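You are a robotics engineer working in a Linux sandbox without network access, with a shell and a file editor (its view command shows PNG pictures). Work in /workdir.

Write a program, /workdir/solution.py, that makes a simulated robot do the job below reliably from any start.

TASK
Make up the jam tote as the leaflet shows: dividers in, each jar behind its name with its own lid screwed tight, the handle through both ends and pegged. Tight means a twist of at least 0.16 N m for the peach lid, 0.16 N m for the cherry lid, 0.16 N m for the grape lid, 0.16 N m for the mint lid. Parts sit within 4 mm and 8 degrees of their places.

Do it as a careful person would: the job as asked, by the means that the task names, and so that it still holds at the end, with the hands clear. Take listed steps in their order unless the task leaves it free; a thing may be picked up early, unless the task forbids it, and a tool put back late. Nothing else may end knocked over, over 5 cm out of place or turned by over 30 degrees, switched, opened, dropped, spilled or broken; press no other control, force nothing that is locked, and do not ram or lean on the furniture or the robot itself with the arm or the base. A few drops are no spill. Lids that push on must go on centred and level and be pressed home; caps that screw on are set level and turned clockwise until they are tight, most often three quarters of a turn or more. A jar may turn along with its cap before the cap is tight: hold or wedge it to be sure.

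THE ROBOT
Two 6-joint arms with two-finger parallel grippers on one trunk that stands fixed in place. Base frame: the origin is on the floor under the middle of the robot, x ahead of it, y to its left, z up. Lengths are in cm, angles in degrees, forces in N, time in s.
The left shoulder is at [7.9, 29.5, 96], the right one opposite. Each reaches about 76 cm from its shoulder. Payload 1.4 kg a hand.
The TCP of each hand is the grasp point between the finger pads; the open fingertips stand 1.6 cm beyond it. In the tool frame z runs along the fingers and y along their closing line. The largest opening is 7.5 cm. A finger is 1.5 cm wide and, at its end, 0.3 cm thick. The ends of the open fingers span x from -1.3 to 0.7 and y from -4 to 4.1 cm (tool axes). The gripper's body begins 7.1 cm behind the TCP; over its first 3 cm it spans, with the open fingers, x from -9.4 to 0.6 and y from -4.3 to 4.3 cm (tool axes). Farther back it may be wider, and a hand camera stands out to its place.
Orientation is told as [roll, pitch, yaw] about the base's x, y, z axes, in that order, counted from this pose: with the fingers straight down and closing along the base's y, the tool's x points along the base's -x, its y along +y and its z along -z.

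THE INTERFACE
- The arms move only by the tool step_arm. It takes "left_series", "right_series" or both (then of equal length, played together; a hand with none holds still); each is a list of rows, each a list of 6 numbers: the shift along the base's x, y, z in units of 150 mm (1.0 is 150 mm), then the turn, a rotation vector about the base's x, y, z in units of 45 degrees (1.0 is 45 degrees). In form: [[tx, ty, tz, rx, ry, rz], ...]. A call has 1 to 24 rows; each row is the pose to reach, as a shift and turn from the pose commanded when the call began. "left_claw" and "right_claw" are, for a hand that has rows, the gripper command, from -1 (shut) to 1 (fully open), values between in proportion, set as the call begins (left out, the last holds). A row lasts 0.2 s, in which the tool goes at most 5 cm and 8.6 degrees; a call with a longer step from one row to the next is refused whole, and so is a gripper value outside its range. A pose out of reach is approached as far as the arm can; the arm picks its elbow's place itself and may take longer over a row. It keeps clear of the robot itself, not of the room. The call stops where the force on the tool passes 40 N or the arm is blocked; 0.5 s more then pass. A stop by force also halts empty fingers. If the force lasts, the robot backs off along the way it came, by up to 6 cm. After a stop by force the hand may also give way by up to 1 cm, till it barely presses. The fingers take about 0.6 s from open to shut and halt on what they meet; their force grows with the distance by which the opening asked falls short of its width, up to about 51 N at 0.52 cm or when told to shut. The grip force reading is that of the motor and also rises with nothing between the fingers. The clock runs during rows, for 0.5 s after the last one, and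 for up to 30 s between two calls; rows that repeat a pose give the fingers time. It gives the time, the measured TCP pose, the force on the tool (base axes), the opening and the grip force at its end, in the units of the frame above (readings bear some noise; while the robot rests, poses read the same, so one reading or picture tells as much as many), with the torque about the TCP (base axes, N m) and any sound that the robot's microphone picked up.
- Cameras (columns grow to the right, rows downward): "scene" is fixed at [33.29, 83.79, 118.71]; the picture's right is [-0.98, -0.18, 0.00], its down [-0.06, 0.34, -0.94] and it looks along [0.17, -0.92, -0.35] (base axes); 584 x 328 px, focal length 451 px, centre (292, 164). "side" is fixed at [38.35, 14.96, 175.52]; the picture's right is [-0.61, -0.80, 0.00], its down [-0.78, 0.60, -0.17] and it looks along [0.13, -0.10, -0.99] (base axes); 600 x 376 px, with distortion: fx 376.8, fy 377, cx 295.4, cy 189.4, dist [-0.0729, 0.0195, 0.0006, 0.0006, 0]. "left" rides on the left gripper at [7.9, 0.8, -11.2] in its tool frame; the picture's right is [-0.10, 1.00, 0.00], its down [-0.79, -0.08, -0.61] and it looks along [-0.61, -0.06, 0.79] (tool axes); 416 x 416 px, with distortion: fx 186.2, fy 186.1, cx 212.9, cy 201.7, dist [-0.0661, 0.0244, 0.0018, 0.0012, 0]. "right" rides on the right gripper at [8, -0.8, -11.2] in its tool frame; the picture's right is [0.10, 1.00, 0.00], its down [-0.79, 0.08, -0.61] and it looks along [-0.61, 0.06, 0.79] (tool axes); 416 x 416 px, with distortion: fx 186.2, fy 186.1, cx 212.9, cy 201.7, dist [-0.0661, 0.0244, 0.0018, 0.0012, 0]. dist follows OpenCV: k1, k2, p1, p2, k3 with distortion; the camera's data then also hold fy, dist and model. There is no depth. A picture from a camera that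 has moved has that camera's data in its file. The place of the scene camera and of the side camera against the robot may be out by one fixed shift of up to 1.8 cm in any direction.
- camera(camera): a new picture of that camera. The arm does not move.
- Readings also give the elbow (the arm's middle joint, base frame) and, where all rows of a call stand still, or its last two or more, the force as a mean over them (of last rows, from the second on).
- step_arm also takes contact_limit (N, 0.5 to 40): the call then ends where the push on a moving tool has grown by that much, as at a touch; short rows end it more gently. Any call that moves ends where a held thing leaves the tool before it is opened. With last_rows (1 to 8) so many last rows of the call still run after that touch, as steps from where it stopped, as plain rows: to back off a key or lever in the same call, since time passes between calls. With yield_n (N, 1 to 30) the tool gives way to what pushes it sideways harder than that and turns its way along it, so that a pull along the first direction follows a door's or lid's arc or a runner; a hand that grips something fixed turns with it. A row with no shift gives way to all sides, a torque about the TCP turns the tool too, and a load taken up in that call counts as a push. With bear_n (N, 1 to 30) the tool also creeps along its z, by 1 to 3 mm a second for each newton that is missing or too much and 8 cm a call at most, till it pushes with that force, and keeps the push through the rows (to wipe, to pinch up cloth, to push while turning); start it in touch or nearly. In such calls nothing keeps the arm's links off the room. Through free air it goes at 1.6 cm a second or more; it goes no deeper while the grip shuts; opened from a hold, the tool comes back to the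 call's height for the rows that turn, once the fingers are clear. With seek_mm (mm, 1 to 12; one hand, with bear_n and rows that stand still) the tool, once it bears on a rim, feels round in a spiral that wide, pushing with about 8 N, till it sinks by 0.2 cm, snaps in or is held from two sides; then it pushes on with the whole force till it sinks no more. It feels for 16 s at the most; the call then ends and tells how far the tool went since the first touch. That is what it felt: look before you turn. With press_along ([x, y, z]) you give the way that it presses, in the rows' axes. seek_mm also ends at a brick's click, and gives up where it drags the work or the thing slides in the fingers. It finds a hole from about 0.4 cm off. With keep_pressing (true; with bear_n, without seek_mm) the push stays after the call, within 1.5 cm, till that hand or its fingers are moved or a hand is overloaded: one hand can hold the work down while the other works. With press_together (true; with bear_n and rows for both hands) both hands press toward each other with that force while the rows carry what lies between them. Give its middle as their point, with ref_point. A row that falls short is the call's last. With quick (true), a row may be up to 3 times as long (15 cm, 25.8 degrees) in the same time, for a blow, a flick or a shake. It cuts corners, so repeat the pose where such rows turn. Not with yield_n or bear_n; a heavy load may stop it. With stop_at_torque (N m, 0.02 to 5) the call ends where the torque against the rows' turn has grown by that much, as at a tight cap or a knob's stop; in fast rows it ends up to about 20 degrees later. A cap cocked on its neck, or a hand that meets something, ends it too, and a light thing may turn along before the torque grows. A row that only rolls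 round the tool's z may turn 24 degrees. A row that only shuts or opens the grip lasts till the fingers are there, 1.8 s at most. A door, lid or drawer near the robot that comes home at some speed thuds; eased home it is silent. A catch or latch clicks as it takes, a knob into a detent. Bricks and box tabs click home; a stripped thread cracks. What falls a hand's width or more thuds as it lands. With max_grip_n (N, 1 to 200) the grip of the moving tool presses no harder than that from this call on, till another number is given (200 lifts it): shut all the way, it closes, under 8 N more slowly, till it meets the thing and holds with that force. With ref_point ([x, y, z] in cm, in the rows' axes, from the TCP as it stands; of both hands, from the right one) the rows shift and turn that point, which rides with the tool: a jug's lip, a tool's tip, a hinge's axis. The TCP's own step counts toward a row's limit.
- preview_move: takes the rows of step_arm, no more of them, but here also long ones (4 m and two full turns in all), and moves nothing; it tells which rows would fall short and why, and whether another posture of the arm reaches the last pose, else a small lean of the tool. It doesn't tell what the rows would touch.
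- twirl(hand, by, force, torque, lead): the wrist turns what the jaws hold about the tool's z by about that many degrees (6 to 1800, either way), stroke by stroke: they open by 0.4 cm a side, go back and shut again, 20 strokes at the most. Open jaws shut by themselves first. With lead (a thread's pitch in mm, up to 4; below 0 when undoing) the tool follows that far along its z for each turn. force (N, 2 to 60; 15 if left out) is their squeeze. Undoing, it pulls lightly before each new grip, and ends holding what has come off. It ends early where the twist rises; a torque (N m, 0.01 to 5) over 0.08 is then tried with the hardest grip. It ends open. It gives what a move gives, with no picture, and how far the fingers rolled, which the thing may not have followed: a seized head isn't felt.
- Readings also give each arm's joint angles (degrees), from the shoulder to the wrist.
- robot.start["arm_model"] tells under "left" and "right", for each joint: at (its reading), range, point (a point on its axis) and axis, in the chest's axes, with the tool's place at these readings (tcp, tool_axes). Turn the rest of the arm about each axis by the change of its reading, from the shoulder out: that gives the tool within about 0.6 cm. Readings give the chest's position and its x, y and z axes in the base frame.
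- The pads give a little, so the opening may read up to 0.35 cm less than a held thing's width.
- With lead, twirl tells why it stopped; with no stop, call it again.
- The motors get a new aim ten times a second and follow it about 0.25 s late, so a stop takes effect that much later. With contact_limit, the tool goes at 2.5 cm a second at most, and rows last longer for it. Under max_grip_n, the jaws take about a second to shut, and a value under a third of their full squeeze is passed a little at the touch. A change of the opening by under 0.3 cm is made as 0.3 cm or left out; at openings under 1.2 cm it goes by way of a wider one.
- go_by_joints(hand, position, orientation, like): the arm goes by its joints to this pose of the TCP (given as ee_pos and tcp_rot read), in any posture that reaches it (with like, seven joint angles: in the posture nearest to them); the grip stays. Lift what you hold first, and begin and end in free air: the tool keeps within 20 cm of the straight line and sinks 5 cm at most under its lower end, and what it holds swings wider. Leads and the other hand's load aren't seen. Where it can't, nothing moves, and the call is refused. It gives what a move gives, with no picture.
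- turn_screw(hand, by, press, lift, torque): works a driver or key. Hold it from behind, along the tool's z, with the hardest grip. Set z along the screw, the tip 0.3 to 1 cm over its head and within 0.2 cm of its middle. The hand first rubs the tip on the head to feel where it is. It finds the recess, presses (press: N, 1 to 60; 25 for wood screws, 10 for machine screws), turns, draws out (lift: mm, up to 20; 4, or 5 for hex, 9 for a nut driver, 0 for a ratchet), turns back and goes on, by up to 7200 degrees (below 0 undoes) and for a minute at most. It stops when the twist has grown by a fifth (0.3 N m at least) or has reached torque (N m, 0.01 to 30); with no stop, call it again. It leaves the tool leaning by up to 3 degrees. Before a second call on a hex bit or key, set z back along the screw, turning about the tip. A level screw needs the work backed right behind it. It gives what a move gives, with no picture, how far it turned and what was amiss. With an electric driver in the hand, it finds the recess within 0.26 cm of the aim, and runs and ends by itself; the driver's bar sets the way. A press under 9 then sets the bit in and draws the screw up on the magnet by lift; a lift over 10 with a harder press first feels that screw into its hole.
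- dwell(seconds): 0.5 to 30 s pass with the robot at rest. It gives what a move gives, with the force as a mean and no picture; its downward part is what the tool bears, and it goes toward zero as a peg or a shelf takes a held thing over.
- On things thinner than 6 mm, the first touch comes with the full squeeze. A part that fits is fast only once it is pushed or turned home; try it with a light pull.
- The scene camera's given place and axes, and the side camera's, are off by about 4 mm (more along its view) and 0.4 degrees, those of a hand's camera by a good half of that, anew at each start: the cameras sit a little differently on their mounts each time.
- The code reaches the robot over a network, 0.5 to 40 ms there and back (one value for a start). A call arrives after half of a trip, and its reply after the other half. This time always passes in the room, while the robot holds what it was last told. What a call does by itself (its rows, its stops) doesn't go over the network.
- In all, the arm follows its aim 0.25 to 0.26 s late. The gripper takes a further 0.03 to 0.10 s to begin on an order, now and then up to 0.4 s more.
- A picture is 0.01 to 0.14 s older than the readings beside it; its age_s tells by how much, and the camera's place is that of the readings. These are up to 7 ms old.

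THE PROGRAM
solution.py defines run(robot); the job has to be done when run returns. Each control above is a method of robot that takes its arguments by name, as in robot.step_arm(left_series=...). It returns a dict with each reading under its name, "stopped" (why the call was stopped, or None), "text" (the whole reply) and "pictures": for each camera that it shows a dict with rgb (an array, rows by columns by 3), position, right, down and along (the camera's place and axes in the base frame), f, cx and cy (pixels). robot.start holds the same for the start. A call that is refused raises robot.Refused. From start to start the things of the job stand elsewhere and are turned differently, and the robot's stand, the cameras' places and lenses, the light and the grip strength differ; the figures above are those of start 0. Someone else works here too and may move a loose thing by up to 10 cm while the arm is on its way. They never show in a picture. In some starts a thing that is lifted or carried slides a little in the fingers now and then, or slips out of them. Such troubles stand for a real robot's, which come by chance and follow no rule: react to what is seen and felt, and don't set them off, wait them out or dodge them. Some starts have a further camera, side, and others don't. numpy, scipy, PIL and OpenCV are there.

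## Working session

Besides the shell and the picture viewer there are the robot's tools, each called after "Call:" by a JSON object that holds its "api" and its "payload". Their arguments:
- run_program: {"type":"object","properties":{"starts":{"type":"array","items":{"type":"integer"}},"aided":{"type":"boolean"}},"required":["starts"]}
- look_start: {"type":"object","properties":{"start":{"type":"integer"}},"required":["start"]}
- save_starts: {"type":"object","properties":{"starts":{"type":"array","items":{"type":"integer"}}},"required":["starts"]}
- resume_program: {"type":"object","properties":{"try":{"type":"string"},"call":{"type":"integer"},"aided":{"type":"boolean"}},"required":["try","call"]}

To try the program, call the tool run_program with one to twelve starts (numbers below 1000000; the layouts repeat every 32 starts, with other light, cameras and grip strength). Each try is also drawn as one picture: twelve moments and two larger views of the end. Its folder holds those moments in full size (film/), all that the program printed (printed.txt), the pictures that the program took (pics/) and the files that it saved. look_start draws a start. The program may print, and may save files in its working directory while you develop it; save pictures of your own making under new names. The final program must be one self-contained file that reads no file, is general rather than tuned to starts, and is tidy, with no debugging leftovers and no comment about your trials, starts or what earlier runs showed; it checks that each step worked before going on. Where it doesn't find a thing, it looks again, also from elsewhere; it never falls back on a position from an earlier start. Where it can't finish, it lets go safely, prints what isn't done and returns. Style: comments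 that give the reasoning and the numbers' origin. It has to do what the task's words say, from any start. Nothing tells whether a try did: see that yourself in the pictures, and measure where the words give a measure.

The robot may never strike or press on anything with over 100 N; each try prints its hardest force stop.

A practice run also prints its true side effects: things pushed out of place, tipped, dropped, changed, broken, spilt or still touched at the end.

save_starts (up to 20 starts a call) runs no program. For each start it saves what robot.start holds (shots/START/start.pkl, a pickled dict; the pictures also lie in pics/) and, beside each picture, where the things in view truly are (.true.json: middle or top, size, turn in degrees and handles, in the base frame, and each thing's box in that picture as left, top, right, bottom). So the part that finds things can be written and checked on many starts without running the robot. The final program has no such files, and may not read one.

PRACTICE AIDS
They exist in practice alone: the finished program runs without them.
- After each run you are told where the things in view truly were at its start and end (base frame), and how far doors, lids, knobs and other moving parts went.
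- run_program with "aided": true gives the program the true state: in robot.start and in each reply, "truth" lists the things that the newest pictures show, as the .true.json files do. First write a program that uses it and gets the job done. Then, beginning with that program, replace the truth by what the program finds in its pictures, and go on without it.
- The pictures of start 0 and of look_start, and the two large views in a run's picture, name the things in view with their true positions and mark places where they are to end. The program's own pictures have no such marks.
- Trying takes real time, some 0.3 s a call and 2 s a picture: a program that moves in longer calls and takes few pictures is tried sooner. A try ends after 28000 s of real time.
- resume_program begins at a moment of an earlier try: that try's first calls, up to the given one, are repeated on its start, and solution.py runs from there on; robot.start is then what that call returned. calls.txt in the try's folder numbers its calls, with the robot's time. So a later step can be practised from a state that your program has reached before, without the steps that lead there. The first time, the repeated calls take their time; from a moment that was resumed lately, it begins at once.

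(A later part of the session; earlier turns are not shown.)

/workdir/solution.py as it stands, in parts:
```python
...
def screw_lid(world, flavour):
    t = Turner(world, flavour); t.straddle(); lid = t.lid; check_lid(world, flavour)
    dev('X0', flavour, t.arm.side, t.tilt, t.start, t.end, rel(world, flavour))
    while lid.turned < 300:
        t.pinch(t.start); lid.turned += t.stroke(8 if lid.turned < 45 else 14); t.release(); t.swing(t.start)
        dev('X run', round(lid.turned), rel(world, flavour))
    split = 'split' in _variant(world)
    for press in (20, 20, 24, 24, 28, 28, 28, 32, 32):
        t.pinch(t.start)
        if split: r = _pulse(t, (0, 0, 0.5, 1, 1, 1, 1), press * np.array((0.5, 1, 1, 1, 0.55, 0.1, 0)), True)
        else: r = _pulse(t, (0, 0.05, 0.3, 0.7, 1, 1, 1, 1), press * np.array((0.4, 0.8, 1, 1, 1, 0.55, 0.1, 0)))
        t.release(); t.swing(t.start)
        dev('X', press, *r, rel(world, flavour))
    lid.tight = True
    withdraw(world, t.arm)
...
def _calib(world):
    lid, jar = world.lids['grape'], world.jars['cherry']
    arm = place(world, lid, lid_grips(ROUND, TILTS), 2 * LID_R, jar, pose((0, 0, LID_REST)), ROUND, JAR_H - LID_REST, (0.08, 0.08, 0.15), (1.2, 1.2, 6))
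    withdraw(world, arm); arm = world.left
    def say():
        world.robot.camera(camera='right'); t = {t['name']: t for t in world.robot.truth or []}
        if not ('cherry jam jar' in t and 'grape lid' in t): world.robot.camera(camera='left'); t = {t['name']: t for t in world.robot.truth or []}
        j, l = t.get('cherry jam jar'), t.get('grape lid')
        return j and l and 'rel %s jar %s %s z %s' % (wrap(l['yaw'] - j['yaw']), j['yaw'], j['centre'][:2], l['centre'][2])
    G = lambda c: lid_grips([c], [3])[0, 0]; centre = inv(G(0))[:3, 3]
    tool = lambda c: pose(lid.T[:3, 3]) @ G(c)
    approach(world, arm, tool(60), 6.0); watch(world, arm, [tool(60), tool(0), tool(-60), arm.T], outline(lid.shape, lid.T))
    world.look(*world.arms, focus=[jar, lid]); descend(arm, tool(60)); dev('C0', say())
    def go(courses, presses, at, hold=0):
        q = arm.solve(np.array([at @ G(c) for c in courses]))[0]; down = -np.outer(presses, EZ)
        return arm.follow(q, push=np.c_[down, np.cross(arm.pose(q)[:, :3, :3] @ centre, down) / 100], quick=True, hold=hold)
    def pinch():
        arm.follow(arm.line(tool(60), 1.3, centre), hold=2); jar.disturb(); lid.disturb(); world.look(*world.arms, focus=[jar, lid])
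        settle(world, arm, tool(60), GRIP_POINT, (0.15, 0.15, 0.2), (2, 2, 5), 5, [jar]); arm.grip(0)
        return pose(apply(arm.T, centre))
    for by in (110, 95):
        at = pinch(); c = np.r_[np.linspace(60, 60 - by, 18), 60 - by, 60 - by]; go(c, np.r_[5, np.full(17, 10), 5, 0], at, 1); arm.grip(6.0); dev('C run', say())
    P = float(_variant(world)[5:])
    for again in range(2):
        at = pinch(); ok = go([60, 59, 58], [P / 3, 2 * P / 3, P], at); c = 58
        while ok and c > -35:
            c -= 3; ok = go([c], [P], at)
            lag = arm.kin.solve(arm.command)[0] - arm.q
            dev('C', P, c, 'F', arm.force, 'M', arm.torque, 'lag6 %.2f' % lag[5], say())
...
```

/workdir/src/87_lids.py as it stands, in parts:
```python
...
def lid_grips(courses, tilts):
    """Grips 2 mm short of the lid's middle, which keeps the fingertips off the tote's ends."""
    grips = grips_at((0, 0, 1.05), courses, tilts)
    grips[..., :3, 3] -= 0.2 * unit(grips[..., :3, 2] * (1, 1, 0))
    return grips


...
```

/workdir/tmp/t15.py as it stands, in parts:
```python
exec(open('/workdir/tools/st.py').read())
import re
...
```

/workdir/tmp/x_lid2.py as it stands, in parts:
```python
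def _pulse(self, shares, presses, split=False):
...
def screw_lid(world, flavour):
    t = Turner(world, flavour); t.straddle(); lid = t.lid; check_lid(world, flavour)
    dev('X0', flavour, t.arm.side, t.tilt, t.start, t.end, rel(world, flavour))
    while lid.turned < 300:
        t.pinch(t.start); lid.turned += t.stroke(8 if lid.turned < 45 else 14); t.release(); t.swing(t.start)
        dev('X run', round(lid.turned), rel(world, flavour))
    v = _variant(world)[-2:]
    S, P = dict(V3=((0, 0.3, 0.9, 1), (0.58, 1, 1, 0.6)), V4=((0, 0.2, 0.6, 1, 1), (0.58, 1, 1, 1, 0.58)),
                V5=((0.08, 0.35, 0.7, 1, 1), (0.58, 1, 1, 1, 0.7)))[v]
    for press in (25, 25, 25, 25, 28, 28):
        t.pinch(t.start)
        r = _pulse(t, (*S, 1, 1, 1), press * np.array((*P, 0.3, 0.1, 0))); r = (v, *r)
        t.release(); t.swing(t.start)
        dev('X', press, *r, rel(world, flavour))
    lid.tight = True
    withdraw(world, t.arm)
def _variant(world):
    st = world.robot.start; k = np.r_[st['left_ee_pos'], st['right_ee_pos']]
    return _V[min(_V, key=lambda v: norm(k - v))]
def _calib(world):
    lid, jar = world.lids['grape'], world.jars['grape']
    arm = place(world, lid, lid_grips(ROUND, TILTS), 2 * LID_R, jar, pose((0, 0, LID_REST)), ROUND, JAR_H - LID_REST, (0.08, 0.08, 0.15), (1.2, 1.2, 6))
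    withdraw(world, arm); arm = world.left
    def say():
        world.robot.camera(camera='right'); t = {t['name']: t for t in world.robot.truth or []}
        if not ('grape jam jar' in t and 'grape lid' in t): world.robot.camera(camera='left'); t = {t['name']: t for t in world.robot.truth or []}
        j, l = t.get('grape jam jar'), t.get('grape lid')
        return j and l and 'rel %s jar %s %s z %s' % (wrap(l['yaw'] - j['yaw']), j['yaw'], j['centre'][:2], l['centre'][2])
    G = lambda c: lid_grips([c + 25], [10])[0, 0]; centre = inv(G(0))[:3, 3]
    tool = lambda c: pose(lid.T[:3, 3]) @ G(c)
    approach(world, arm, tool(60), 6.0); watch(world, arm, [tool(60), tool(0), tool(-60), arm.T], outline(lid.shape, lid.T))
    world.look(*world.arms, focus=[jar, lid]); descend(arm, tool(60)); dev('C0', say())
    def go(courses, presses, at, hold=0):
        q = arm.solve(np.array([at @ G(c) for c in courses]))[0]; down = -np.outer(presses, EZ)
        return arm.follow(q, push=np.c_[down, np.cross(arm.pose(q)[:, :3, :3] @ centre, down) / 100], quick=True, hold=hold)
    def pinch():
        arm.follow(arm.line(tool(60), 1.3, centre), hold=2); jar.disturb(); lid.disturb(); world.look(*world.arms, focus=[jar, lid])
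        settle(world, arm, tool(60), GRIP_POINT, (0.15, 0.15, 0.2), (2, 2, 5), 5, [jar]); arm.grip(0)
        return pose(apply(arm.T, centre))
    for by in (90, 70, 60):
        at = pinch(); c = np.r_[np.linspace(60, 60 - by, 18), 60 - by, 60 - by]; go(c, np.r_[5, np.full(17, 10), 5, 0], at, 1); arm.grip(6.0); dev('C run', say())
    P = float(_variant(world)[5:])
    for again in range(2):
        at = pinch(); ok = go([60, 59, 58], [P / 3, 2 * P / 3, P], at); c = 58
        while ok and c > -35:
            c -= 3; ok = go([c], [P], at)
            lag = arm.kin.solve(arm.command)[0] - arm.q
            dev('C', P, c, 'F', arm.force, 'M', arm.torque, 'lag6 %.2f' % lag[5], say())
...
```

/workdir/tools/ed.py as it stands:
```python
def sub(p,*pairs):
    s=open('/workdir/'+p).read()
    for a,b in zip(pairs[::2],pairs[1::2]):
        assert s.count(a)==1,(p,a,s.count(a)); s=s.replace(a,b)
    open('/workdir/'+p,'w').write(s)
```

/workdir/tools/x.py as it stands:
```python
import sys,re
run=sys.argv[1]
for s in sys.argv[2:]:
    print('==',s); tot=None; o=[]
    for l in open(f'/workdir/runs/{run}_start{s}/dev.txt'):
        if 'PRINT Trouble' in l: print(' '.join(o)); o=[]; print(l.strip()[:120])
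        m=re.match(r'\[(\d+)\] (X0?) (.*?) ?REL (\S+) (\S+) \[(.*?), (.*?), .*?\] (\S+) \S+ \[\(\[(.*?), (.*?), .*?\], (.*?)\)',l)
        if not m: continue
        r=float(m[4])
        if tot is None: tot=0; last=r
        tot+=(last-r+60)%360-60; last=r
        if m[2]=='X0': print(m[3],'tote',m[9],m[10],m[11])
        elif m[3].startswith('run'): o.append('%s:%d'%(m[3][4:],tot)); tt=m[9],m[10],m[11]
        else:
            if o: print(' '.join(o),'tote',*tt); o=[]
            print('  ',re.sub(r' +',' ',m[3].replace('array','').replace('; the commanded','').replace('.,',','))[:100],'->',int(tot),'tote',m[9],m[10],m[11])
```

Call:
{"api": "run_program", "payload": {"starts": [0,13,1,2,4,6,7,8,5,11,18,10], "aided": true}}

```text
start 0: the program ran to its end; ended at 177 s after 144 calls; force stops 0; side effects: none; picture: runs/041_start0/film.png
truly, at the start (base frame, cm): divider middle [45.5, 13.5, 76.4], turned -90.0 degrees; divider middle [45.5, 8.5, 76.4], turned -90.0 degrees; peach jam jar middle [61.0, 28.5, 77.4], turned -90.0 degrees; cherry jam jar middle [45.0, 28.5, 77.4], turned -90.0 degrees; grape jam jar middle [53.0, 23.0, 77.4], turned -90.0 degrees; mint jam jar middle [67.5, 22.5, 77.4], turned -90.0 degrees; handle bar middle [67.5, 2.0, 76.6], turned -90.0 degrees; handle peg middle [45.5, 2.2, 76.6], turned -90.0 degrees; handle peg middle [45.5, -2.2, 76.6], turned -90.0 degrees; peach lid middle [53.0, -11.0, 75.4], turned -90.0 degrees; cherry lid middle [61.0, -16.5, 75.4], turned -90.0 degrees; grape lid middle [46.4, -9.5, 75.4], turned -173.0 degrees; mint lid middle [45.5, -16.8, 75.4], turned -90.0 degrees; wooden tote middle [56.0, 6.0, 81.1], turned -90.0 degrees; prep board middle [56.0, 6.0, 75.4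], turned -90.0 degrees; orange t-shirt middle [61.1, 49.3, 77.2], its own corners (two of the hem, then the upper outer ends) [[61.6, 41.4, 74.1], [60.7, 48.6, 74.1], [70.9, 54.2, 74.1], [53.4, 43.8, 74.1]], the middle of its top edge [63.3, 57.7, 74.5], 21% lying open
truly, at the end (base frame, cm): divider middle [45.5, 13.5, 76.4], turned -90.0 degrees; divider middle [45.5, 8.5, 76.4], turned -90.0 degrees; peach jam jar middle [61.0, 28.5, 77.4], turned -90.0 degrees; cherry jam jar middle [45.0, 28.5, 77.4], turned -109.0 degrees; grape jam jar middle [53.0, 23.0, 77.4], turned -90.0 degrees; mint jam jar middle [67.5, 22.5, 77.4], turned -90.0 degrees; handle bar middle [67.5, 2.0, 76.6], turned -90.0 degrees; handle peg middle [45.5, 2.2, 76.6], turned -90.0 degrees; handle peg middle [45.5, -2.2, 76.6], turned -90.0 degrees; peach lid middle [53.0, -11.0, 75.4], turned -90.0 degrees; cherry lid middle [61.0, -16.5, 75.4], turned -90.0 degrees; grape lid middle [45.0, 28.5, 79.7], turned -67.0 degrees; mint lid middle [45.5, -16.8, 75.4], turned -90.0 degrees; orange t-shirt middle [61.1, 49.3, 77.2], its own corners (two of the hem, then the upper outer ends) [[61.6, 41.4, 74.1], [60.7, 48.6, 74.1], [70.9, 54.2, 74.1], [53.4, 43.8, 74.1]], the middle of its top edge [63.3, 57.7, 74.5], 21% lying open; wooden tote middle [56.0, 6.0, 81.1], turned -90.0 degrees; prep board middle [56.0, 6.0, 75.4], turned -90.0 degrees
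The tote is made up.

start 13: the program ran to its end; ended at 162 s after 136 calls; force stops 0; side effects: none; picture: runs/041_start13/film.png
truly, at the start (base frame, cm): divider middle [45.5, 13.5, 76.4], turned -90.0 degrees; divider middle [45.5, 8.5, 76.4], turned -90.0 degrees; peach jam jar middle [61.0, 28.5, 77.4], turned -90.0 degrees; cherry jam jar middle [45.0, 28.5, 77.4], turned -90.0 degrees; grape jam jar middle [54.0, 24.6, 77.4], turned -85.0 degrees; mint jam jar middle [67.5, 22.5, 77.4], turned -90.0 degrees; handle bar middle [67.5, 2.0, 76.6], turned -90.0 degrees; handle peg middle [45.5, 2.2, 76.6], turned -90.0 degrees; handle peg middle [45.5, -2.2, 76.6], turned -90.0 degrees; peach lid middle [52.1, -12.9, 75.4], turned -100.0 degrees; cherry lid middle [61.0, -16.5, 75.4], turned -90.0 degrees; grape lid middle [44.5, -9.0, 75.4], turned -90.0 degrees; mint lid middle [45.5, -16.8, 75.4], turned -90.0 degrees; wooden tote middle [56.0, 6.0, 81.1], turned -90.0 degrees; prep board middle [56.0, 6.0, 75.4], turned -90.0 degrees; orange t-shirt middle [61.1, 49.3, 77.2], its own corners (two of the hem, then the upper outer ends) [[61.6, 41.4, 74.1], [60.7, 48.6, 74.1], [70.9, 54.2, 74.1], [53.4, 43.8, 74.1]], the middle of its top edge [63.3, 57.7, 74.5], 21% lying open
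truly, at the end (base frame, cm): divider middle [45.5, 13.5, 76.4], turned -90.0 degrees; divider middle [45.5, 8.5, 76.4], turned -90.0 degrees; peach jam jar middle [61.0, 28.5, 77.4], turned -90.0 degrees; cherry jam jar middle [44.8, 28.4, 77.4], turned -111.0 degrees; grape jam jar middle [54.0, 24.6, 77.4], turned -85.0 degrees; mint jam jar middle [67.5, 22.5, 77.4], turned -90.0 degrees; handle bar middle [67.5, 2.0, 76.6], turned -90.0 degrees; handle peg middle [45.5, 2.2, 76.6], turned -90.0 degrees; handle peg middle [45.5, -2.2, 76.6], turned -90.0 degrees; peach lid middle [52.1, -12.9, 75.4], turned -100.0 degrees; cherry lid middle [61.0, -16.5, 75.4], turned -90.0 degrees; grape lid middle [44.8, 28.4, 79.7], turned 15.0 degrees; mint lid middle [45.5, -16.8, 75.4], turned -90.0 degrees; orange t-shirt middle [61.1, 49.3, 77.2], its own corners (two of the hem, then the upper outer ends) [[61.6, 41.4, 74.1], [60.7, 48.6, 74.1], [70.9, 54.2, 74.1], [53.4, 43.8, 74.1]], the middle of its top edge [63.3, 57.7, 74.5], 21% lying open; wooden tote middle [56.0, 6.0, 81.1], turned -90.0 degrees; prep board middle [56.0, 6.0, 75.4], turned -90.0 degrees
The tote is made up.

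start 1: the program ran to its end; ended at 591 s after 385 calls; force stops 0; side effects: none; picture: runs/041_start1/film.png
truly, at the start (base frame, cm): divider middle [45.5, 3.5, 76.4], turned -90.0 degrees; divider middle [45.5, -1.5, 76.4], turned -90.0 degrees; peach jam jar middle [61.0, 18.5, 77.4], turned -90.0 degrees; cherry jam jar middle [43.7, 17.3, 77.4], turned -106.0 degrees; grape jam jar middle [53.0, 13.0, 77.4], turned -90.0 degrees; mint jam jar middle [67.5, 12.5, 77.4], turned -90.0 degrees; handle bar middle [67.5, -8.0, 76.6], turned -90.0 degrees; handle peg middle [45.5, -7.8, 76.6], turned -90.0 degrees; handle peg middle [45.5, -12.2, 76.6], turned -90.0 degrees; peach lid middle [53.0, -21.0, 75.4], turned -90.0 degrees; cherry lid middle [61.0, -26.5, 75.4], turned -90.0 degrees; grape lid middle [44.5, -19.0, 75.4], turned -90.0 degrees; mint lid middle [45.5, -26.8, 75.4], turned -90.0 degrees; wooden tote middle [56.0, -4.0, 81.1], turned -90.0 degrees; prep board middle [56.0, -4.0, 75.4], turned -90.0 degrees; orange t-shirt middle [61.1, 39.3, 77.2], its own corners (two of the hem, then the upper outer ends) [[61.6, 31.4, 74.1], [60.7, 38.6, 74.1], [70.9, 44.2, 74.1], [53.4, 33.8, 74.1]], the middle of its top edge [63.3, 47.7, 74.5], 21% lying open
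truly, at the end (base frame, cm): divider middle [53.9, 2.5, 77.0], turned -90.0 degrees; divider middle [53.8, -8.0, 77.0], turned -90.0 degrees; peach jam jar middle [61.0, 18.5, 77.4], turned -90.0 degrees; cherry jam jar middle [43.7, 17.3, 77.4], turned -106.0 degrees; grape jam jar middle [53.0, 13.0, 77.4], turned -90.0 degrees; mint jam jar middle [53.8, -10.5, 78.0], turned 131.0 degrees; handle bar middle [67.5, -8.0, 76.6], turned -90.0 degrees; handle peg middle [45.5, -7.8, 76.6], turned -90.0 degrees; handle peg middle [45.5, -12.2, 76.6], turned -90.0 degrees; peach lid middle [53.0, -21.0, 75.4], turned -90.0 degrees; cherry lid middle [61.0, -26.5, 75.4], turned -90.0 degrees; grape lid middle [44.5, -19.0, 75.4], turned -90.0 degrees; mint lid middle [53.8, -10.5, 80.3], turned -5.0 degrees; orange t-shirt middle [61.1, 39.3, 77.2], its own corners (two of the hem, then the upper outer ends) [[61.6, 31.4, 74.1], [60.7, 38.6, 74.1], [70.9, 44.2, 74.1], [53.4, 33.8, 74.1]], the middle of its top edge [63.3, 47.7, 74.5], 21% lying open; wooden tote middle [53.9, -2.7, 81.1], turned -90.0 degrees; prep board middle [56.0, -4.0, 75.4], turned -90.0 degrees
Trouble (screw the mint lid tight): the tote was moved
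The tote is made up.

start 2: the program ran to its end; ended at 624 s after 397 calls; force stops 0; side effects: none; picture: runs/041_start2/film.png
truly, at the start (base frame, cm): divider middle [45.5, 3.5, 76.4], turned -90.0 degrees; divider middle [45.5, -1.5, 76.4], turned -90.0 degrees; peach jam jar middle [61.0, 18.5, 77.4], turned -90.0 degrees; cherry jam jar middle [45.0, 18.5, 77.4], turned -90.0 degrees; grape jam jar middle [53.1, 11.4, 77.4], turned 81.0 degrees; mint jam jar middle [67.5, 12.5, 77.4], turned -90.0 degrees; handle bar middle [67.5, -8.0, 76.6], turned -90.0 degrees; handle peg middle [45.5, -7.8, 76.6], turned -90.0 degrees; handle peg middle [45.5, -12.2, 76.6], turned -90.0 degrees; peach lid middle [53.0, -21.0, 75.4], turned -90.0 degrees; cherry lid middle [61.0, -26.5, 75.4], turned -90.0 degrees; grape lid middle [46.1, -20.1, 75.4], turned 139.0 degrees; mint lid middle [45.5, -26.8, 75.4], turned -90.0 degrees; wooden tote middle [56.0, -4.0, 81.1], turned -90.0 degrees; prep board middle [56.0, -4.0, 75.4], turned -90.0 degrees; orange t-shirt middle [61.1, 39.3, 77.2], its own corners (two of the hem, then the upper outer ends) [[61.6, 31.4, 74.1], [60.7, 38.6, 74.1], [70.9, 44.2, 74.1], [53.4, 33.8, 74.1]], the middle of its top edge [63.3, 47.7, 74.5], 21% lying open
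truly, at the end (base frame, cm): divider middle [53.7, 2.4, 77.0], turned -89.0 degrees; divider middle [53.8, -8.1, 77.0], turned -89.0 degrees; peach jam jar middle [61.0, 18.5, 77.4], turned -90.0 degrees; cherry jam jar middle [45.0, 18.5, 77.4], turned -90.0 degrees; grape jam jar middle [53.1, 11.4, 77.4], turned 81.0 degrees; mint jam jar middle [53.7, -10.5, 78.0], turned 104.0 degrees; handle bar middle [67.5, -8.0, 76.6], turned -90.0 degrees; handle peg middle [45.5, -7.8, 76.6], turned -90.0 degrees; handle peg middle [45.5, -12.2, 76.6], turned -90.0 degrees; peach lid middle [53.0, -21.0, 75.4], turned -90.0 degrees; cherry lid middle [61.0, -26.5, 75.4], turned -90.0 degrees; grape lid middle [46.1, -20.1, 75.4], turned 139.0 degrees; mint lid middle [53.7, -10.5, 80.3], turned -161.0 degrees; orange t-shirt middle [61.1, 39.3, 77.2], its own corners (two of the hem, then the upper outer ends) [[61.6, 31.4, 74.1], [60.7, 38.6, 74.1], [70.9, 44.2, 74.1], [53.4, 33.8, 74.1]], the middle of its top edge [63.3, 47.7, 74.5], 21% lying open; wooden tote middle [53.7, -2.8, 81.1], turned -89.0 degrees; prep board middle [56.0, -4.0, 75.4], turned -90.0 degrees
Trouble (screw the mint lid tight): the tote was moved
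The tote is made up.

start 4: the program ran to its end; ended at 518 s after 311 calls; force stops 0; side effects: none; picture: runs/041_start4/film.png
truly, at the start (base frame, cm): divider middle [45.5, 3.5, 76.4], turned -90.0 degrees; divider middle [45.5, -1.5, 76.4], turned -90.0 degrees; peach jam jar middle [61.0, 18.5, 77.4], turned -90.0 degrees; cherry jam jar middle [45.0, 18.5, 77.4], turned -90.0 degrees; grape jam jar middle [53.9, 11.6, 77.4], turned -111.0 degrees; mint jam jar middle [68.2, 11.8, 77.4], turned -31.0 degrees; handle bar middle [67.5, -8.0, 76.6], turned -90.0 degrees; handle peg middle [45.2, -6.1, 76.6], turned -98.0 degrees; handle peg middle [45.5, -12.2, 76.6], turned -90.0 degrees; peach lid middle [53.0, -21.0, 75.4], turned -90.0 degrees; cherry lid middle [61.0, -26.5, 75.4], turned -90.0 degrees; grape lid middle [44.5, -19.0, 75.4], turned -90.0 degrees; mint lid middle [45.5, -26.8, 75.4], turned -90.0 degrees; wooden tote middle [56.0, -4.0, 81.1], turned -90.0 degrees; prep board middle [56.0, -4.0, 75.4], turned -90.0 degrees; orange t-shirt middle [61.1, 39.3, 77.2], its own corners (two of the hem, then the upper outer ends) [[61.6, 31.4, 74.1], [60.7, 38.6, 74.1], [70.9, 44.2, 74.1], [53.4, 33.8, 74.1]], the middle of its top edge [63.3, 47.7, 74.5], 21% lying open
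truly, at the end (base frame, cm): divider middle [54.7, 2.1, 77.0], turned -88.0 degrees; divider middle [55.1, -8.4, 77.0], turned -88.0 degrees; peach jam jar middle [61.0, 18.5, 77.4], turned -90.0 degrees; cherry jam jar middle [45.0, 18.5, 77.4], turned -90.0 degrees; grape jam jar middle [53.9, 11.6, 77.4], turned -111.0 degrees; mint jam jar middle [55.1, -10.8, 78.0], turned 180.0 degrees; handle bar middle [67.5, -8.0, 76.6], turned -90.0 degrees; handle peg middle [45.2, -4.6, 75.5], turned 178.0 degrees; handle peg middle [45.5, -12.2, 76.6], turned -90.0 degrees; peach lid middle [53.0, -21.0, 75.4], turned -90.0 degrees; cherry lid middle [61.0, -26.5, 75.4], turned -90.0 degrees; grape lid middle [44.5, -19.0, 75.4], turned -90.0 degrees; mint lid middle [55.1, -10.8, 80.3], turned -6.0 degrees; orange t-shirt middle [61.1, 39.3, 77.2], its own corners (two of the hem, then the upper outer ends) [[61.6, 31.4, 74.1], [60.7, 38.6, 74.1], [70.9, 44.2, 74.1], [53.4, 33.8, 74.1]], the middle of its top edge [63.3, 47.7, 74.5], 21% lying open; wooden tote middle [54.9, -3.1, 81.1], turned -88.0 degrees
The tote is made up.

start 6: the program ran to its end; ended at 488 s after 305 calls; force stops 0; side effects: none; picture: runs/041_start6/film.png
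truly, at the start (base frame, cm): divider middle [45.5, 3.5, 76.4], turned -90.0 degrees; divider middle [45.5, -1.5, 76.4], turned -90.0 degrees; peach jam jar middle [62.2, 18.3, 77.4], turned -177.0 degrees; cherry jam jar middle [45.0, 18.5, 77.4], turned -90.0 degrees; grape jam jar middle [53.0, 13.0, 77.4], turned -90.0 degrees; mint jam jar middle [67.5, 12.5, 77.4], turned -90.0 degrees; handle bar middle [67.5, -8.0, 76.6], turned -90.0 degrees; handle peg middle [45.5, -7.8, 76.6], turned -90.0 degrees; handle peg middle [45.5, -12.2, 76.6], turned -90.0 degrees; peach lid middle [53.0, -21.0, 75.4], turned -90.0 degrees; cherry lid middle [61.0, -26.5, 75.4], turned -90.0 degrees; grape lid middle [45.7, -17.3, 75.4], turned -62.0 degrees; mint lid middle [45.5, -26.8, 75.4], turned -90.0 degrees; wooden tote middle [56.0, -4.0, 81.1], turned -90.0 degrees; orange t-shirt middle [61.1, 39.3, 77.2], its own corners (two of the hem, then the upper outer ends) [[61.6, 31.4, 74.1], [60.7, 38.6, 74.1], [70.9, 44.2, 74.1], [53.4, 33.8, 74.1]], the middle of its top edge [63.3, 47.7, 74.5], 21% lying open; prep board middle [56.0, -4.0, 75.4], turned -90.0 degrees
truly, at the end (base frame, cm): divider middle [54.1, 2.8, 77.0], turned -90.0 degrees; divider middle [54.1, -7.7, 77.0], turned -90.0 degrees; peach jam jar middle [62.2, 18.3, 77.4], turned -177.0 degrees; cherry jam jar middle [45.0, 18.5, 77.4], turned -90.0 degrees; grape jam jar middle [53.0, 13.0, 77.4], turned -90.0 degrees; mint jam jar middle [54.3, -10.5, 78.0], turned 147.0 degrees; handle bar middle [67.5, -8.0, 76.6], turned -90.0 degrees; handle peg middle [45.5, -7.8, 76.6], turned -90.0 degrees; handle peg middle [45.5, -12.2, 76.6], turned -90.0 degrees; peach lid middle [53.0, -21.0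, 75.4], turned -90.0 degrees; cherry lid middle [61.0, -26.5, 75.4], turned -90.0 degrees; grape lid middle [45.7, -17.3, 75.4], turned -62.0 degrees; mint lid middle [54.3, -10.5, 80.3], turned 27.0 degrees; orange t-shirt middle [61.1, 39.3, 77.2], its own corners (two of the hem, then the upper outer ends) [[61.6, 31.4, 74.1], [60.7, 38.6, 74.1], [70.9, 44.2, 74.1], [53.4, 33.8, 74.1]], the middle of its top edge [63.3, 47.7, 74.5], 21% lying open; wooden tote middle [54.1, -2.5, 81.1], turned -90.0 degrees
The tote is made up.

start 7: the program ran to its end; ended at 607 s after 382 calls; force stops 0; side effects: none; picture: runs/041_start7/film.png
truly, at the start (base frame, cm): divider middle [45.5, 3.5, 76.4], turned -90.0 degrees; divider middle [45.5, -1.5, 76.4], turned -90.0 degrees; peach jam jar middle [61.0, 18.5, 77.4], turned -90.0 degrees; cherry jam jar middle [45.0, 18.5, 77.4], turned -90.0 degrees; grape jam jar middle [53.0, 13.0, 77.4], turned -90.0 degrees; mint jam jar middle [67.5, 12.5, 77.4], turned -90.0 degrees; handle bar middle [67.5, -8.0, 76.6], turned -90.0 degrees; handle peg middle [45.5, -7.8, 76.6], turned -90.0 degrees; handle peg middle [45.5, -12.2, 76.6], turned -90.0 degrees; peach lid middle [53.0, -21.0, 75.4], turned -90.0 degrees; cherry lid middle [61.0, -26.5, 75.4], turned -90.0 degrees; grape lid middle [43.6, -19.8, 75.4], turned -85.0 degrees; mint lid middle [45.5, -26.8, 75.4], turned -90.0 degrees; wooden tote middle [56.0, -4.0, 81.1], turned -90.0 degrees; prep board middle [56.0, -4.0, 75.4], turned -90.0 degrees; orange t-shirt middle [61.1, 39.3, 77.2], its own corners (two of the hem, then the upper outer ends) [[61.6, 31.4, 74.1], [60.7, 38.6, 74.1], [70.9, 44.2, 74.1], [53.4, 33.8, 74.1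]], the middle of its top edge [63.3, 47.7, 74.5], 21% lying open
truly, at the end (base frame, cm): divider middle [53.5, 2.6, 77.0], turned -89.0 degrees; divider middle [53.7, -7.9, 77.0], turned -89.0 degrees; peach jam jar middle [61.0, 18.5, 77.4], turned -90.0 degrees; cherry jam jar middle [45.0, 18.5, 77.4], turned -90.0 degrees; grape jam jar middle [53.0, 13.0, 77.4], turned -90.0 degrees; mint jam jar middle [53.7, -10.3, 78.0], turned 109.0 degrees; handle bar middle [67.5, -8.0, 76.6], turned -90.0 degrees; handle peg middle [45.5, -7.8, 76.6], turned -90.0 degrees; handle peg middle [45.5, -12.2, 76.6], turned -90.0 degrees; peach lid middle [53.0, -21.0, 75.4], turned -90.0 degrees; cherry lid middle [61.0, -26.5, 75.4], turned -90.0 degrees; grape lid middle [43.6, -19.8, 75.4], turned -85.0 degrees; mint lid middle [53.7, -10.3, 80.3], turned -28.0 degrees; orange t-shirt middle [61.1, 39.3, 77.2], its own corners (two of the hem, then the upper outer ends) [[61.6, 31.4, 74.1], [60.7, 38.6, 74.1], [70.9, 44.2, 74.1], [53.4, 33.8, 74.1]], the middle of its top edge [63.3, 47.7, 74.5], 21% lying open; wooden tote middle [53.6, -2.6, 81.1], turned -89.0 degrees; prep board middle [56.0, -4.0, 75.4], turned -90.0 degrees
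Trouble (screw the mint lid tight): the tote was moved
The tote is made up.

start 8: the program ran to its end; ended at 628 s after 400 calls; force stops 0; side effects: none; picture: runs/041_start8/film.png
truly, at the start (base frame, cm): divider middle [45.5, 3.5, 76.4], turned -90.0 degrees; divider middle [45.5, -1.5, 76.4], turned -90.0 degrees; peach jam jar middle [61.0, 18.5, 77.4], turned -90.0 degrees; cherry jam jar middle [46.8, 20.1, 77.4], turned 71.0 degrees; grape jam jar middle [53.0, 13.0, 77.4], turned -90.0 degrees; mint jam jar middle [67.5, 12.5, 77.4], turned -90.0 degrees; handle bar middle [67.5, -8.0, 76.6], turned -90.0 degrees; handle peg middle [46.5, -6.0, 76.6], turned 25.0 degrees; handle peg middle [45.5, -12.2, 76.6], turned -90.0 degrees; peach lid middle [53.0, -21.0, 75.4], turned -90.0 degrees; cherry lid middle [61.0, -26.5, 75.4], turned -90.0 degrees; grape lid middle [44.5, -19.0, 75.4], turned -90.0 degrees; mint lid middle [45.5, -26.8, 75.4], turned -90.0 degrees; orange t-shirt middle [61.1, 39.3, 77.2], its own corners (two of the hem, then the upper outer ends) [[61.6, 31.4, 74.1], [60.7, 38.6, 74.1], [70.9, 44.2, 74.1], [53.4, 33.8, 74.1]], the middle of its top edge [63.3, 47.7, 74.5], 21% lying open
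truly, at the end (base frame, cm): divider middle [54.1, 2.4, 77.0], turned -89.0 degrees; divider middle [54.2, -8.1, 77.0], turned -88.0 degrees; peach jam jar middle [61.0, 18.5, 77.4], turned -90.0 degrees; cherry jam jar middle [46.8, 20.1, 77.4], turned 71.0 degrees; grape jam jar middle [53.0, 13.0, 77.4], turned -90.0 degrees; mint jam jar middle [54.2, -10.5, 78.0], turned 107.0 degrees; handle bar middle [67.5, -8.0, 76.6], turned -90.0 degrees; handle peg middle [46.8, -4.6, 75.5], turned 3.0 degrees; handle peg middle [45.5, -12.2, 76.6], turned -90.0 degrees; peach lid middle [53.0, -21.0, 75.4], turned -90.0 degrees; cherry lid middle [61.0, -26.5, 75.4], turned -90.0 degrees; grape lid middle [44.5, -19.0, 75.4], turned -90.0 degrees; mint lid middle [54.2, -10.5, 80.3], turned -24.0 degrees; orange t-shirt middle [61.1, 39.3, 77.2], its own corners (two of the hem, then the upper outer ends) [[61.6, 31.4, 74.1], [60.7, 38.6, 74.1], [70.9, 44.2, 74.1], [53.4, 33.8, 74.1]], the middle of its top edge [63.3, 47.7, 74.5], 21% lying open; wooden tote middle [54.2, -2.8, 81.1], turned -88.0 degrees; prep board middle [56.0, -4.0, 75.4], turned -90.0 degrees
Trouble (screw the mint lid tight): the tote was moved
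The tote is made up.

start 5: the program ran to its end; ended at 626 s after 361 calls; force stops 0; side effects: none; picture: runs/041_start5/film.png
truly, at the start (base frame, cm): divider middle [45.5, 3.5, 76.4], turned -90.0 degrees; divider middle [45.5, -1.5, 76.4], turned -90.0 degrees; peach jam jar middle [61.0, 18.5, 77.4], turned -90.0 degrees; cherry jam jar middle [45.0, 18.5, 77.4], turned -90.0 degrees; grape jam jar middle [53.0, 13.0, 77.4], turned -90.0 degrees; mint jam jar middle [67.5, 12.5, 77.4], turned -90.0 degrees; handle bar middle [67.5, -8.0, 76.6], turned -90.0 degrees; handle peg middle [44.9, -5.9, 76.6], turned -75.0 degrees; handle peg middle [45.5, -12.2, 76.6], turned -90.0 degrees; peach lid middle [53.0, -21.0, 75.4], turned -90.0 degrees; cherry lid middle [61.0, -26.5, 75.4], turned -90.0 degrees; grape lid middle [43.2, -18.3, 75.4], turned -60.0 degrees; mint lid middle [45.5, -26.8, 75.4], turned -90.0 degrees; orange t-shirt middle [61.1, 39.3, 77.2], its own corners (two of the hem, then the upper outer ends) [[61.6, 31.4, 74.1], [60.7, 38.6, 74.1], [70.9, 44.2, 74.1], [53.4, 33.8, 74.1]], the middle of its top edge [63.3, 47.7, 74.5], 21% lying open
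truly, at the end (base frame, cm): divider middle [55.8, 1.2, 77.0], turned -90.0 degrees; divider middle [55.9, -9.4, 77.0], turned -90.0 degrees; peach jam jar middle [55.6, 3.5, 78.0], turned -120.0 degrees; cherry jam jar middle [55.9, -1.5, 78.0], turned -76.0 degrees; grape jam jar middle [55.8, -6.8, 78.0], turned -116.0 degrees; mint jam jar middle [55.9, -11.8, 78.0], turned -127.0 degrees; handle bar middle [67.5, -8.0, 76.6], turned -90.0 degrees; handle peg middle [44.6, -4.6, 75.5], turned 5.0 degrees; handle peg middle [45.5, -12.2, 76.6], turned -90.0 degrees; peach lid middle [55.6, 3.5, 80.3], turned 78.0 degrees; cherry lid middle [61.0, -26.5, 75.4], turned -90.0 degrees; grape lid middle [43.2, -18.3, 75.4], turned -60.0 degrees; mint lid middle [45.5, -26.8, 75.4], turned -90.0 degrees; orange t-shirt middle [61.1, 39.3, 77.2], its own corners (two of the hem, then the upper outer ends) [[61.6, 31.4, 74.1], [60.7, 38.6, 74.1], [70.9, 44.2, 74.1], [53.4, 33.8, 74.1]], the middle of its top edge [63.3, 47.7, 74.5], 21% lying open; wooden tote middle [55.9, -4.1, 81.1], turned -90.0 degrees
Trouble (put the peach jar behind its name): the left hand met something
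Trouble (set the peach lid on): the peach lid was moved
The tote is made up.

start 11: the program ran to its end; ended at 609 s after 359 calls; force stops 0; side effects: none; picture: runs/041_start11/film.png
truly, at the start (base frame, cm): divider middle [45.5, 3.5, 76.4], turned -90.0 degrees; divider middle [45.5, -1.5, 76.4], turned -90.0 degrees; peach jam jar middle [60.7, 19.9, 77.4], turned -177.0 degrees; cherry jam jar middle [45.0, 18.5, 77.4], turned -90.0 degrees; grape jam jar middle [53.0, 13.0, 77.4], turned -90.0 degrees; mint jam jar middle [67.5, 12.5, 77.4], turned -90.0 degrees; handle bar middle [67.5, -8.0, 76.6], turned -90.0 degrees; handle peg middle [45.5, -7.8, 76.6], turned -90.0 degrees; handle peg middle [49.0, -13.7, 75.4], turned -61.0 degrees; peach lid middle [54.3, -19.8, 75.4], turned 57.0 degrees; cherry lid middle [61.0, -26.5, 75.4], turned -90.0 degrees; grape lid middle [44.5, -19.0, 75.4], turned -90.0 degrees; mint lid middle [45.5, -26.8, 75.4], turned -90.0 degrees; orange t-shirt middle [61.1, 39.3, 77.2], its own corners (two of the hem, then the upper outer ends) [[61.6, 31.4, 74.1], [60.7, 38.6, 74.1], [70.9, 44.2, 74.1], [53.4, 33.8, 74.1]], the middle of its top edge [63.3, 47.7, 74.5], 21% lying open; wooden tote middle [56.0, -4.0, 81.1], turned -90.0 degrees; prep board middle [56.0, -4.0, 75.4], turned -90.0 degrees
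truly, at the end (base frame, cm): divider middle [55.8, 1.2, 77.0], turned -90.0 degrees; divider middle [55.9, -9.3, 77.0], turned -90.0 degrees; peach jam jar middle [55.6, 3.6, 78.0], turned -143.0 degrees; cherry jam jar middle [55.9, -1.4, 78.0], turned -86.0 degrees; grape jam jar middle [55.9, -6.7, 78.0], turned -116.0 degrees; mint jam jar middle [55.9, -11.8, 78.0], turned -131.0 degrees; handle bar middle [67.5, -8.0, 76.6], turned -90.0 degrees; handle peg middle [45.5, -7.8, 76.6], turned -90.0 degrees; handle peg middle [49.0, -13.7, 75.4], turned -61.0 degrees; peach lid middle [55.6, 3.6, 80.3], turned -99.0 degrees; cherry lid middle [61.0, -26.5, 75.4], turned -90.0 degrees; grape lid middle [44.5, -19.0, 75.4], turned -90.0 degrees; mint lid middle [45.5, -26.8, 75.4], turned -90.0 degrees; orange t-shirt middle [61.1, 39.3, 77.2], its own corners (two of the hem, then the upper outer ends) [[61.6, 31.4, 74.1], [60.7, 38.6, 74.1], [70.9, 44.2, 74.1], [53.4, 33.8, 74.1]], the middle of its top edge [63.3, 47.7, 74.5], 21% lying open; wooden tote middle [55.8, -4.0, 81.1], turned -90.0 degrees; prep board middle [56.0, -4.0, 75.4], turned -90.0 degrees
The tote is made up.

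start 18: the program ran to its end; ended at 646 s after 395 calls; force stops 0; side effects: none; picture: runs/041_start18/film.png
truly, at the start (base frame, cm): divider middle [45.5, 8.5, 76.4], turned -90.0 degrees; divider middle [45.5, 3.5, 76.4], turned -90.0 degrees; peach jam jar middle [61.0, 23.5, 77.4], turned -90.0 degrees; cherry jam jar middle [46.9, 21.7, 77.4], turned 88.0 degrees; grape jam jar middle [53.0, 18.0, 77.4], turned -90.0 degrees; mint jam jar middle [67.0, 16.3, 77.4], turned -11.0 degrees; handle bar middle [67.5, -3.0, 76.6], turned -90.0 degrees; handle peg middle [47.1, -3.2, 76.6], turned -32.0 degrees; handle peg middle [45.5, -7.2, 76.6], turned -90.0 degrees; peach lid middle [52.2, -17.7, 75.4], turned -50.0 degrees; cherry lid middle [61.0, -21.5, 75.4], turned -90.0 degrees; grape lid middle [44.5, -14.0, 75.4], turned -90.0 degrees; mint lid middle [45.5, -21.8, 75.4], turned -90.0 degrees; orange t-shirt middle [61.1, 44.3, 77.2], its own corners (two of the hem, then the upper outer ends) [[61.6, 36.4, 74.1], [60.7, 43.6, 74.1], [70.9, 49.2, 74.1], [53.4, 38.8, 74.1]], the middle of its top edge [63.3, 52.7, 74.5], 21% lying open
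truly, at the end (base frame, cm): divider middle [55.9, 6.6, 77.0], turned -90.0 degrees; divider middle [55.8, -4.0, 77.0], turned -90.0 degrees; peach jam jar middle [55.8, 9.2, 78.0], turned -159.0 degrees; cherry jam jar middle [55.8, 3.8, 78.0], turned 98.0 degrees; grape jam jar middle [55.8, -1.5, 78.0], turned -98.0 degrees; mint jam jar middle [55.7, -6.4, 78.0], turned -133.0 degrees; handle bar middle [67.5, -3.0, 76.6], turned -90.0 degrees; handle peg middle [48.7, -3.3, 75.5], turned -90.0 degrees; handle peg middle [45.5, -7.2, 76.6], turned -90.0 degrees; peach lid middle [52.2, -17.7, 75.4], turned -50.0 degrees; cherry lid middle [61.0, -21.5, 75.4], turned -90.0 degrees; grape lid middle [44.5, -14.0, 75.4], turned -90.0 degrees; mint lid middle [55.7, -6.4, 80.3], turned -17.0 degrees; orange t-shirt middle [61.1, 44.3, 77.2], its own corners (two of the hem, then the upper outer ends) [[61.6, 36.4, 74.1], [60.7, 43.6, 74.1], [70.9, 49.2, 74.1], [53.4, 38.8, 74.1]], the middle of its top edge [63.3, 52.7, 74.5], 21% lying open
Trouble (put the grape jar behind its name): the grape jar was moved
The tote is made up.

start 10: the program ran to its end; ended at 529 s after 328 calls; force stops 0; side effects: none; picture: runs/041_start10/film.png
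truly, at the start (base frame, cm): divider middle [45.5, -1.5, 76.4], turned -90.0 degrees; divider middle [45.5, -6.5, 76.4], turned -90.0 degrees; peach jam jar middle [61.0, 13.5, 77.4], turned -90.0 degrees; cherry jam jar middle [43.1, 15.3, 77.4], turned 81.0 degrees; grape jam jar middle [53.0, 8.0, 77.4], turned -90.0 degrees; mint jam jar middle [67.5, 7.5, 77.4], turned -90.0 degrees; handle bar middle [67.5, -13.0, 76.6], turned -90.0 degrees; handle peg middle [45.5, -12.8, 76.6], turned -90.0 degrees; handle peg middle [45.5, -17.2, 76.6], turned -90.0 degrees; peach lid middle [53.0, -26.0, 75.4], turned -90.0 degrees; cherry lid middle [61.0, -31.5, 75.4], turned -90.0 degrees; grape lid middle [44.5, -24.0, 75.4], turned -90.0 degrees; mint lid middle [45.5, -31.8, 75.4], turned -90.0 degrees; wooden tote middle [56.0, -9.0, 81.1], turned -90.0 degrees; prep board middle [56.0, -9.0, 75.4], turned -90.0 degrees; orange t-shirt middle [61.1, 34.3, 77.2], its own corners (two of the hem, then the upper outer ends) [[61.6, 26.4, 74.1], [60.7, 33.6, 74.1], [70.9, 39.2, 74.1], [53.4, 28.8, 74.1]], the middle of its top edge [63.3, 42.7, 74.5], 21% lying open
truly, at the end (base frame, cm): divider middle [55.9, -3.9, 77.0], turned -90.0 degrees; divider middle [56.1, -14.5, 77.0], turned -90.0 degrees; peach jam jar middle [61.0, 13.5, 77.4], turned -90.0 degrees; cherry jam jar middle [43.1, 15.3, 77.4], turned 81.0 degrees; grape jam jar middle [53.0, 8.0, 77.4], turned -90.0 degrees; mint jam jar middle [55.7, -17.1, 78.0], turned 122.0 degrees; handle bar middle [67.5, -13.0, 76.6], turned -90.0 degrees; handle peg middle [45.5, -12.8, 76.6], turned -90.0 degrees; handle peg middle [45.5, -17.2, 76.6], turned -90.0 degrees; peach lid middle [53.0, -26.0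, 75.4], turned -90.0 degrees; cherry lid middle [61.0, -31.5, 75.4], turned -90.0 degrees; grape lid middle [44.5, -24.0, 75.4], turned -90.0 degrees; mint lid middle [55.7, -17.1, 80.3], turned -159.0 degrees; orange t-shirt middle [61.1, 34.3, 77.2], its own corners (two of the hem, then the upper outer ends) [[61.6, 26.4, 74.1], [60.7, 33.6, 74.1], [70.9, 39.2, 74.1], [53.4, 28.8, 74.1]], the middle of its top edge [63.3, 42.7, 74.5], 21% lying open; wooden tote middle [55.9, -9.3, 81.1], turned -90.0 degrees; prep board middle [56.0, -9.0, 75.4], turned -90.0 degrees
The tote is made up.
```

```bash
cd /workdir
python3 - <<'E'
import sys; sys.path.insert(0,'/workdir/tools')
from ed import sub
sub('tmp/x_lid2.py',
'''    split = 'split' in _variant(world)
    for press in (20, 20, 24, 24, 28, 28, 28, 32, 32):
        t.pinch(t.start)
        if split: r = _pulse(t, (0, 0, 0.5, 1, 1, 1, 1), press * np.array((0.5, 1, 1, 1, 0.55, 0.1, 0)), True)
        else: r = _pulse(t, (0, 0.05, 0.3, 0.7, 1, 1, 1, 1), press * np.array((0.4, 0.8, 1, 1, 1, 0.55, 0.1, 0)))
''','''    v = _variant(world)[-2:]
    S, P = dict(V3=((0, 0.3, 0.9, 1), (0.58, 1, 1, 0.6)), V4=((0, 0.2, 0.6, 1, 1), (0.58, 1, 1, 1, 0.58)),
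                V5=((0.08, 0.35, 0.7, 1, 1), (0.58, 1, 1, 1, 0.7)))[v]
    for press in (25, 25, 25, 25, 28, 28):
        t.pinch(t.start)
        r = _pulse(t, (*S, 1, 1, 1), press * np.array((*P, 0.3, 0.1, 0))); r = (v, *r)
''',
"world.lids['grape'], world.jars['cherry']","world.lids['grape'], world.jars['grape']",
"if not ('cherry jam jar' in t","if not ('grape jam jar' in t","t.get('cherry jam jar')","t.get('grape jam jar')",
"G = lambda c: lid_grips([c], [3])[0, 0]","G = lambda c: lid_grips([c + 25], [10])[0, 0]",
"for by in (110, 95):","for by in (90, 70, 60):")
E
grep -c "V3=" tmp/x_lid2.py; for s in 5 18; do grep -B6 -A1 "PRINT Trouble" runs/041_start$s/dev.txt | grep -v "STATE\|TRUTH" | cut -c1-210; done; python3 tools/x.py 041 5 11 18 | cut -c1-60,95-160 | grep -v "^[0-9]"
```

```text
1
[75] settle calls 0 0.0s (True, array([ 0.05, -0.07, -0.12, -0.22, -0.11,  0.21]))
[77] pick calls 8 0.8s left peach jar gap 3.74
[79] travel calls 2 1.7s left at [ 0.01  7.1  19.16] course -91 tilt 60 q [-16. -36.  33.  67.  57.  59.] err [-0.03 -0.04  0.07]
[80] look True 0.2s l 0.83/746 [-0.09 -0.02  0.02] | tote 0.86/209 [ 0.    0.01 -0.   -0.    0.01 -0.19] | peach jar 0.71/85 [-0.12  0.04 -0.05  1.87 -0.35 -0.04]
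[82] travel calls 2 0.9s right at [-9.92  8.52  5.61] course 122 tilt 21 q [ 49. -36.  56.  53.  13. -73.] err [0.03 0.01 0.13]
[88] set_in TROUBLE the left hand met something
[88] PRINT Trouble (put the peach jar behind its name): the left hand met something
--
[190] verify cherry jar [ 0.04 -0.11 -0.01] 0.29444350721582857 (0.8024106757024805, 97)
[192] travel calls 1 0.3s right at [ -3.76 -17.19   5.24] course 15 tilt 45 q [ 10. -58. 105.  -1.  -5.  -4.] err [ 0.04 -0.06  0.08]
[193] look True 0.7s r 0.81/1029 [0.03 0.01 0.03] | peach lid 0.26/52 [ 3.88  1.34  0.04 -0.06  0.25  0.  ]
[194] look True 0.2s r 0.80/1020 [ 0.01 -0.01  0.01]
[194] pick TROUBLE the peach lid was moved
[194] PRINT Trouble (set the peach lid on): the peach lid was moved
[125] verify mint jar [ 0.14 -0.09  0.02] 0.35113646571630747 (0.6849804729429647, 106)
[128] travel calls 2 0.6s left at [-3.57 16.99  9.3 ] course 5 tilt 45 q [-19. -63.  99.  10. -17. -16.] err [ 0.21 -0.    0.15]
[129] look True 0.7s l 0.71/1051 [0.05 0.01 0.02] | grape jar 0.08/106 [ 0.03 -0.26 -0.    0.01  0.01  0.  ]
[130] look True 0.2s l 0.73/1043 [-0.01  0.01 -0.01]
[130] pick TROUBLE the grape jar was moved
[130] PRINT Trouble (put the grape jar behind its name): the grape jar was moved
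== 5

[88] PRINT Trouble (put the peach jar behind its name): the 

[194] PRINT Trouble (set the peach lid on): the peach lid wa
peach right 45 75.0 47.5 tote 55.9 -4.1 -90.0
   20 28 2.6 []  -> 262 tote 55.9 -4.1 -90.0
   20 28 2.6 []  -> 263 tote 55.9 -4.1 -90.0
   24 28 2.5 []  -> 270 tote 55.9 -4.1 -90.0
   24 28 2.5 []  -> 270 tote 55.9 -4.1 -90.0
   28 28 2.5 []  -> 271 tote 55.9 -4.1 -90.0
   28 28 2.5 []  -> 271 tote 55.9 -4.1 -90.0
   28 28 2.5 []  -> 270 tote 55.9 -4.1 -90.0
   32 28 3.0 []  -> 271 tote 55.9 -4.1 -90.0
   32 28 2.9 []  -> 271 tote 55.9 -4.1 -90.0
== 11
peach right 45 75.0 50.0 tote 55.9 -4.0 -90.0
   20 25 2.5 []  -> 263 tote 55.9 -4.0 -90.0
   20 25 2.6 []  -> 263 tote 55.9 -4.0 -90.0
   24 25 2.6 []  -> 265 tote 55.9 -4.0 -90.0
   24 25 2.6 []  -> 266 tote 55.9 -4.0 -90.0
   28 25 2.5 []  -> 270 tote 55.9 -4.0 -90.0
   28 25 2.6 []  -> 270 tote 55.9 -4.0 -90.0
   28 25 2.5 []  -> 270 tote 55.8 -4.0 -90.0
   32 26 2.9 []  -> 270 tote 55.8 -4.0 -90.0
   32 25 2.9 []  -> 270 tote 55.8 -4.0 -90.0
== 18

[130] PRINT Trouble (put the grape jar behind its name): the
mint left 50 -47.5 -72.5 tote 56.0 1.2 -90.0
   20 25 2.6 []  -> 256 tote 56.0 1.2 -90.0
   20 25 2.5 []  -> 259 tote 56.0 1.2 -90.0
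   24 9 1.7 [] stopped in row 6 (left hand): the arm was blo.2 -90.0
   24 9 1.7 [] stopped in row 6 (left hand): the arm was blo.2 -90.0
   28 7 1.7 [] stopped in row 7 (left hand): the arm was blo.2 -90.0
   28 8 1.7 [] stopped in row 7 (left hand): the arm was blo.2 -90.0
   28 6 1.8 [] stopped in row 7 (left hand): the arm was blo.2 -90.0
   32 5 1.9 [] stopped in row 7 (left hand): the arm was blo.2 -90.0
   32 8 1.8 [] stopped in row 7 (left hand): the arm was blo.3 -90.0
```

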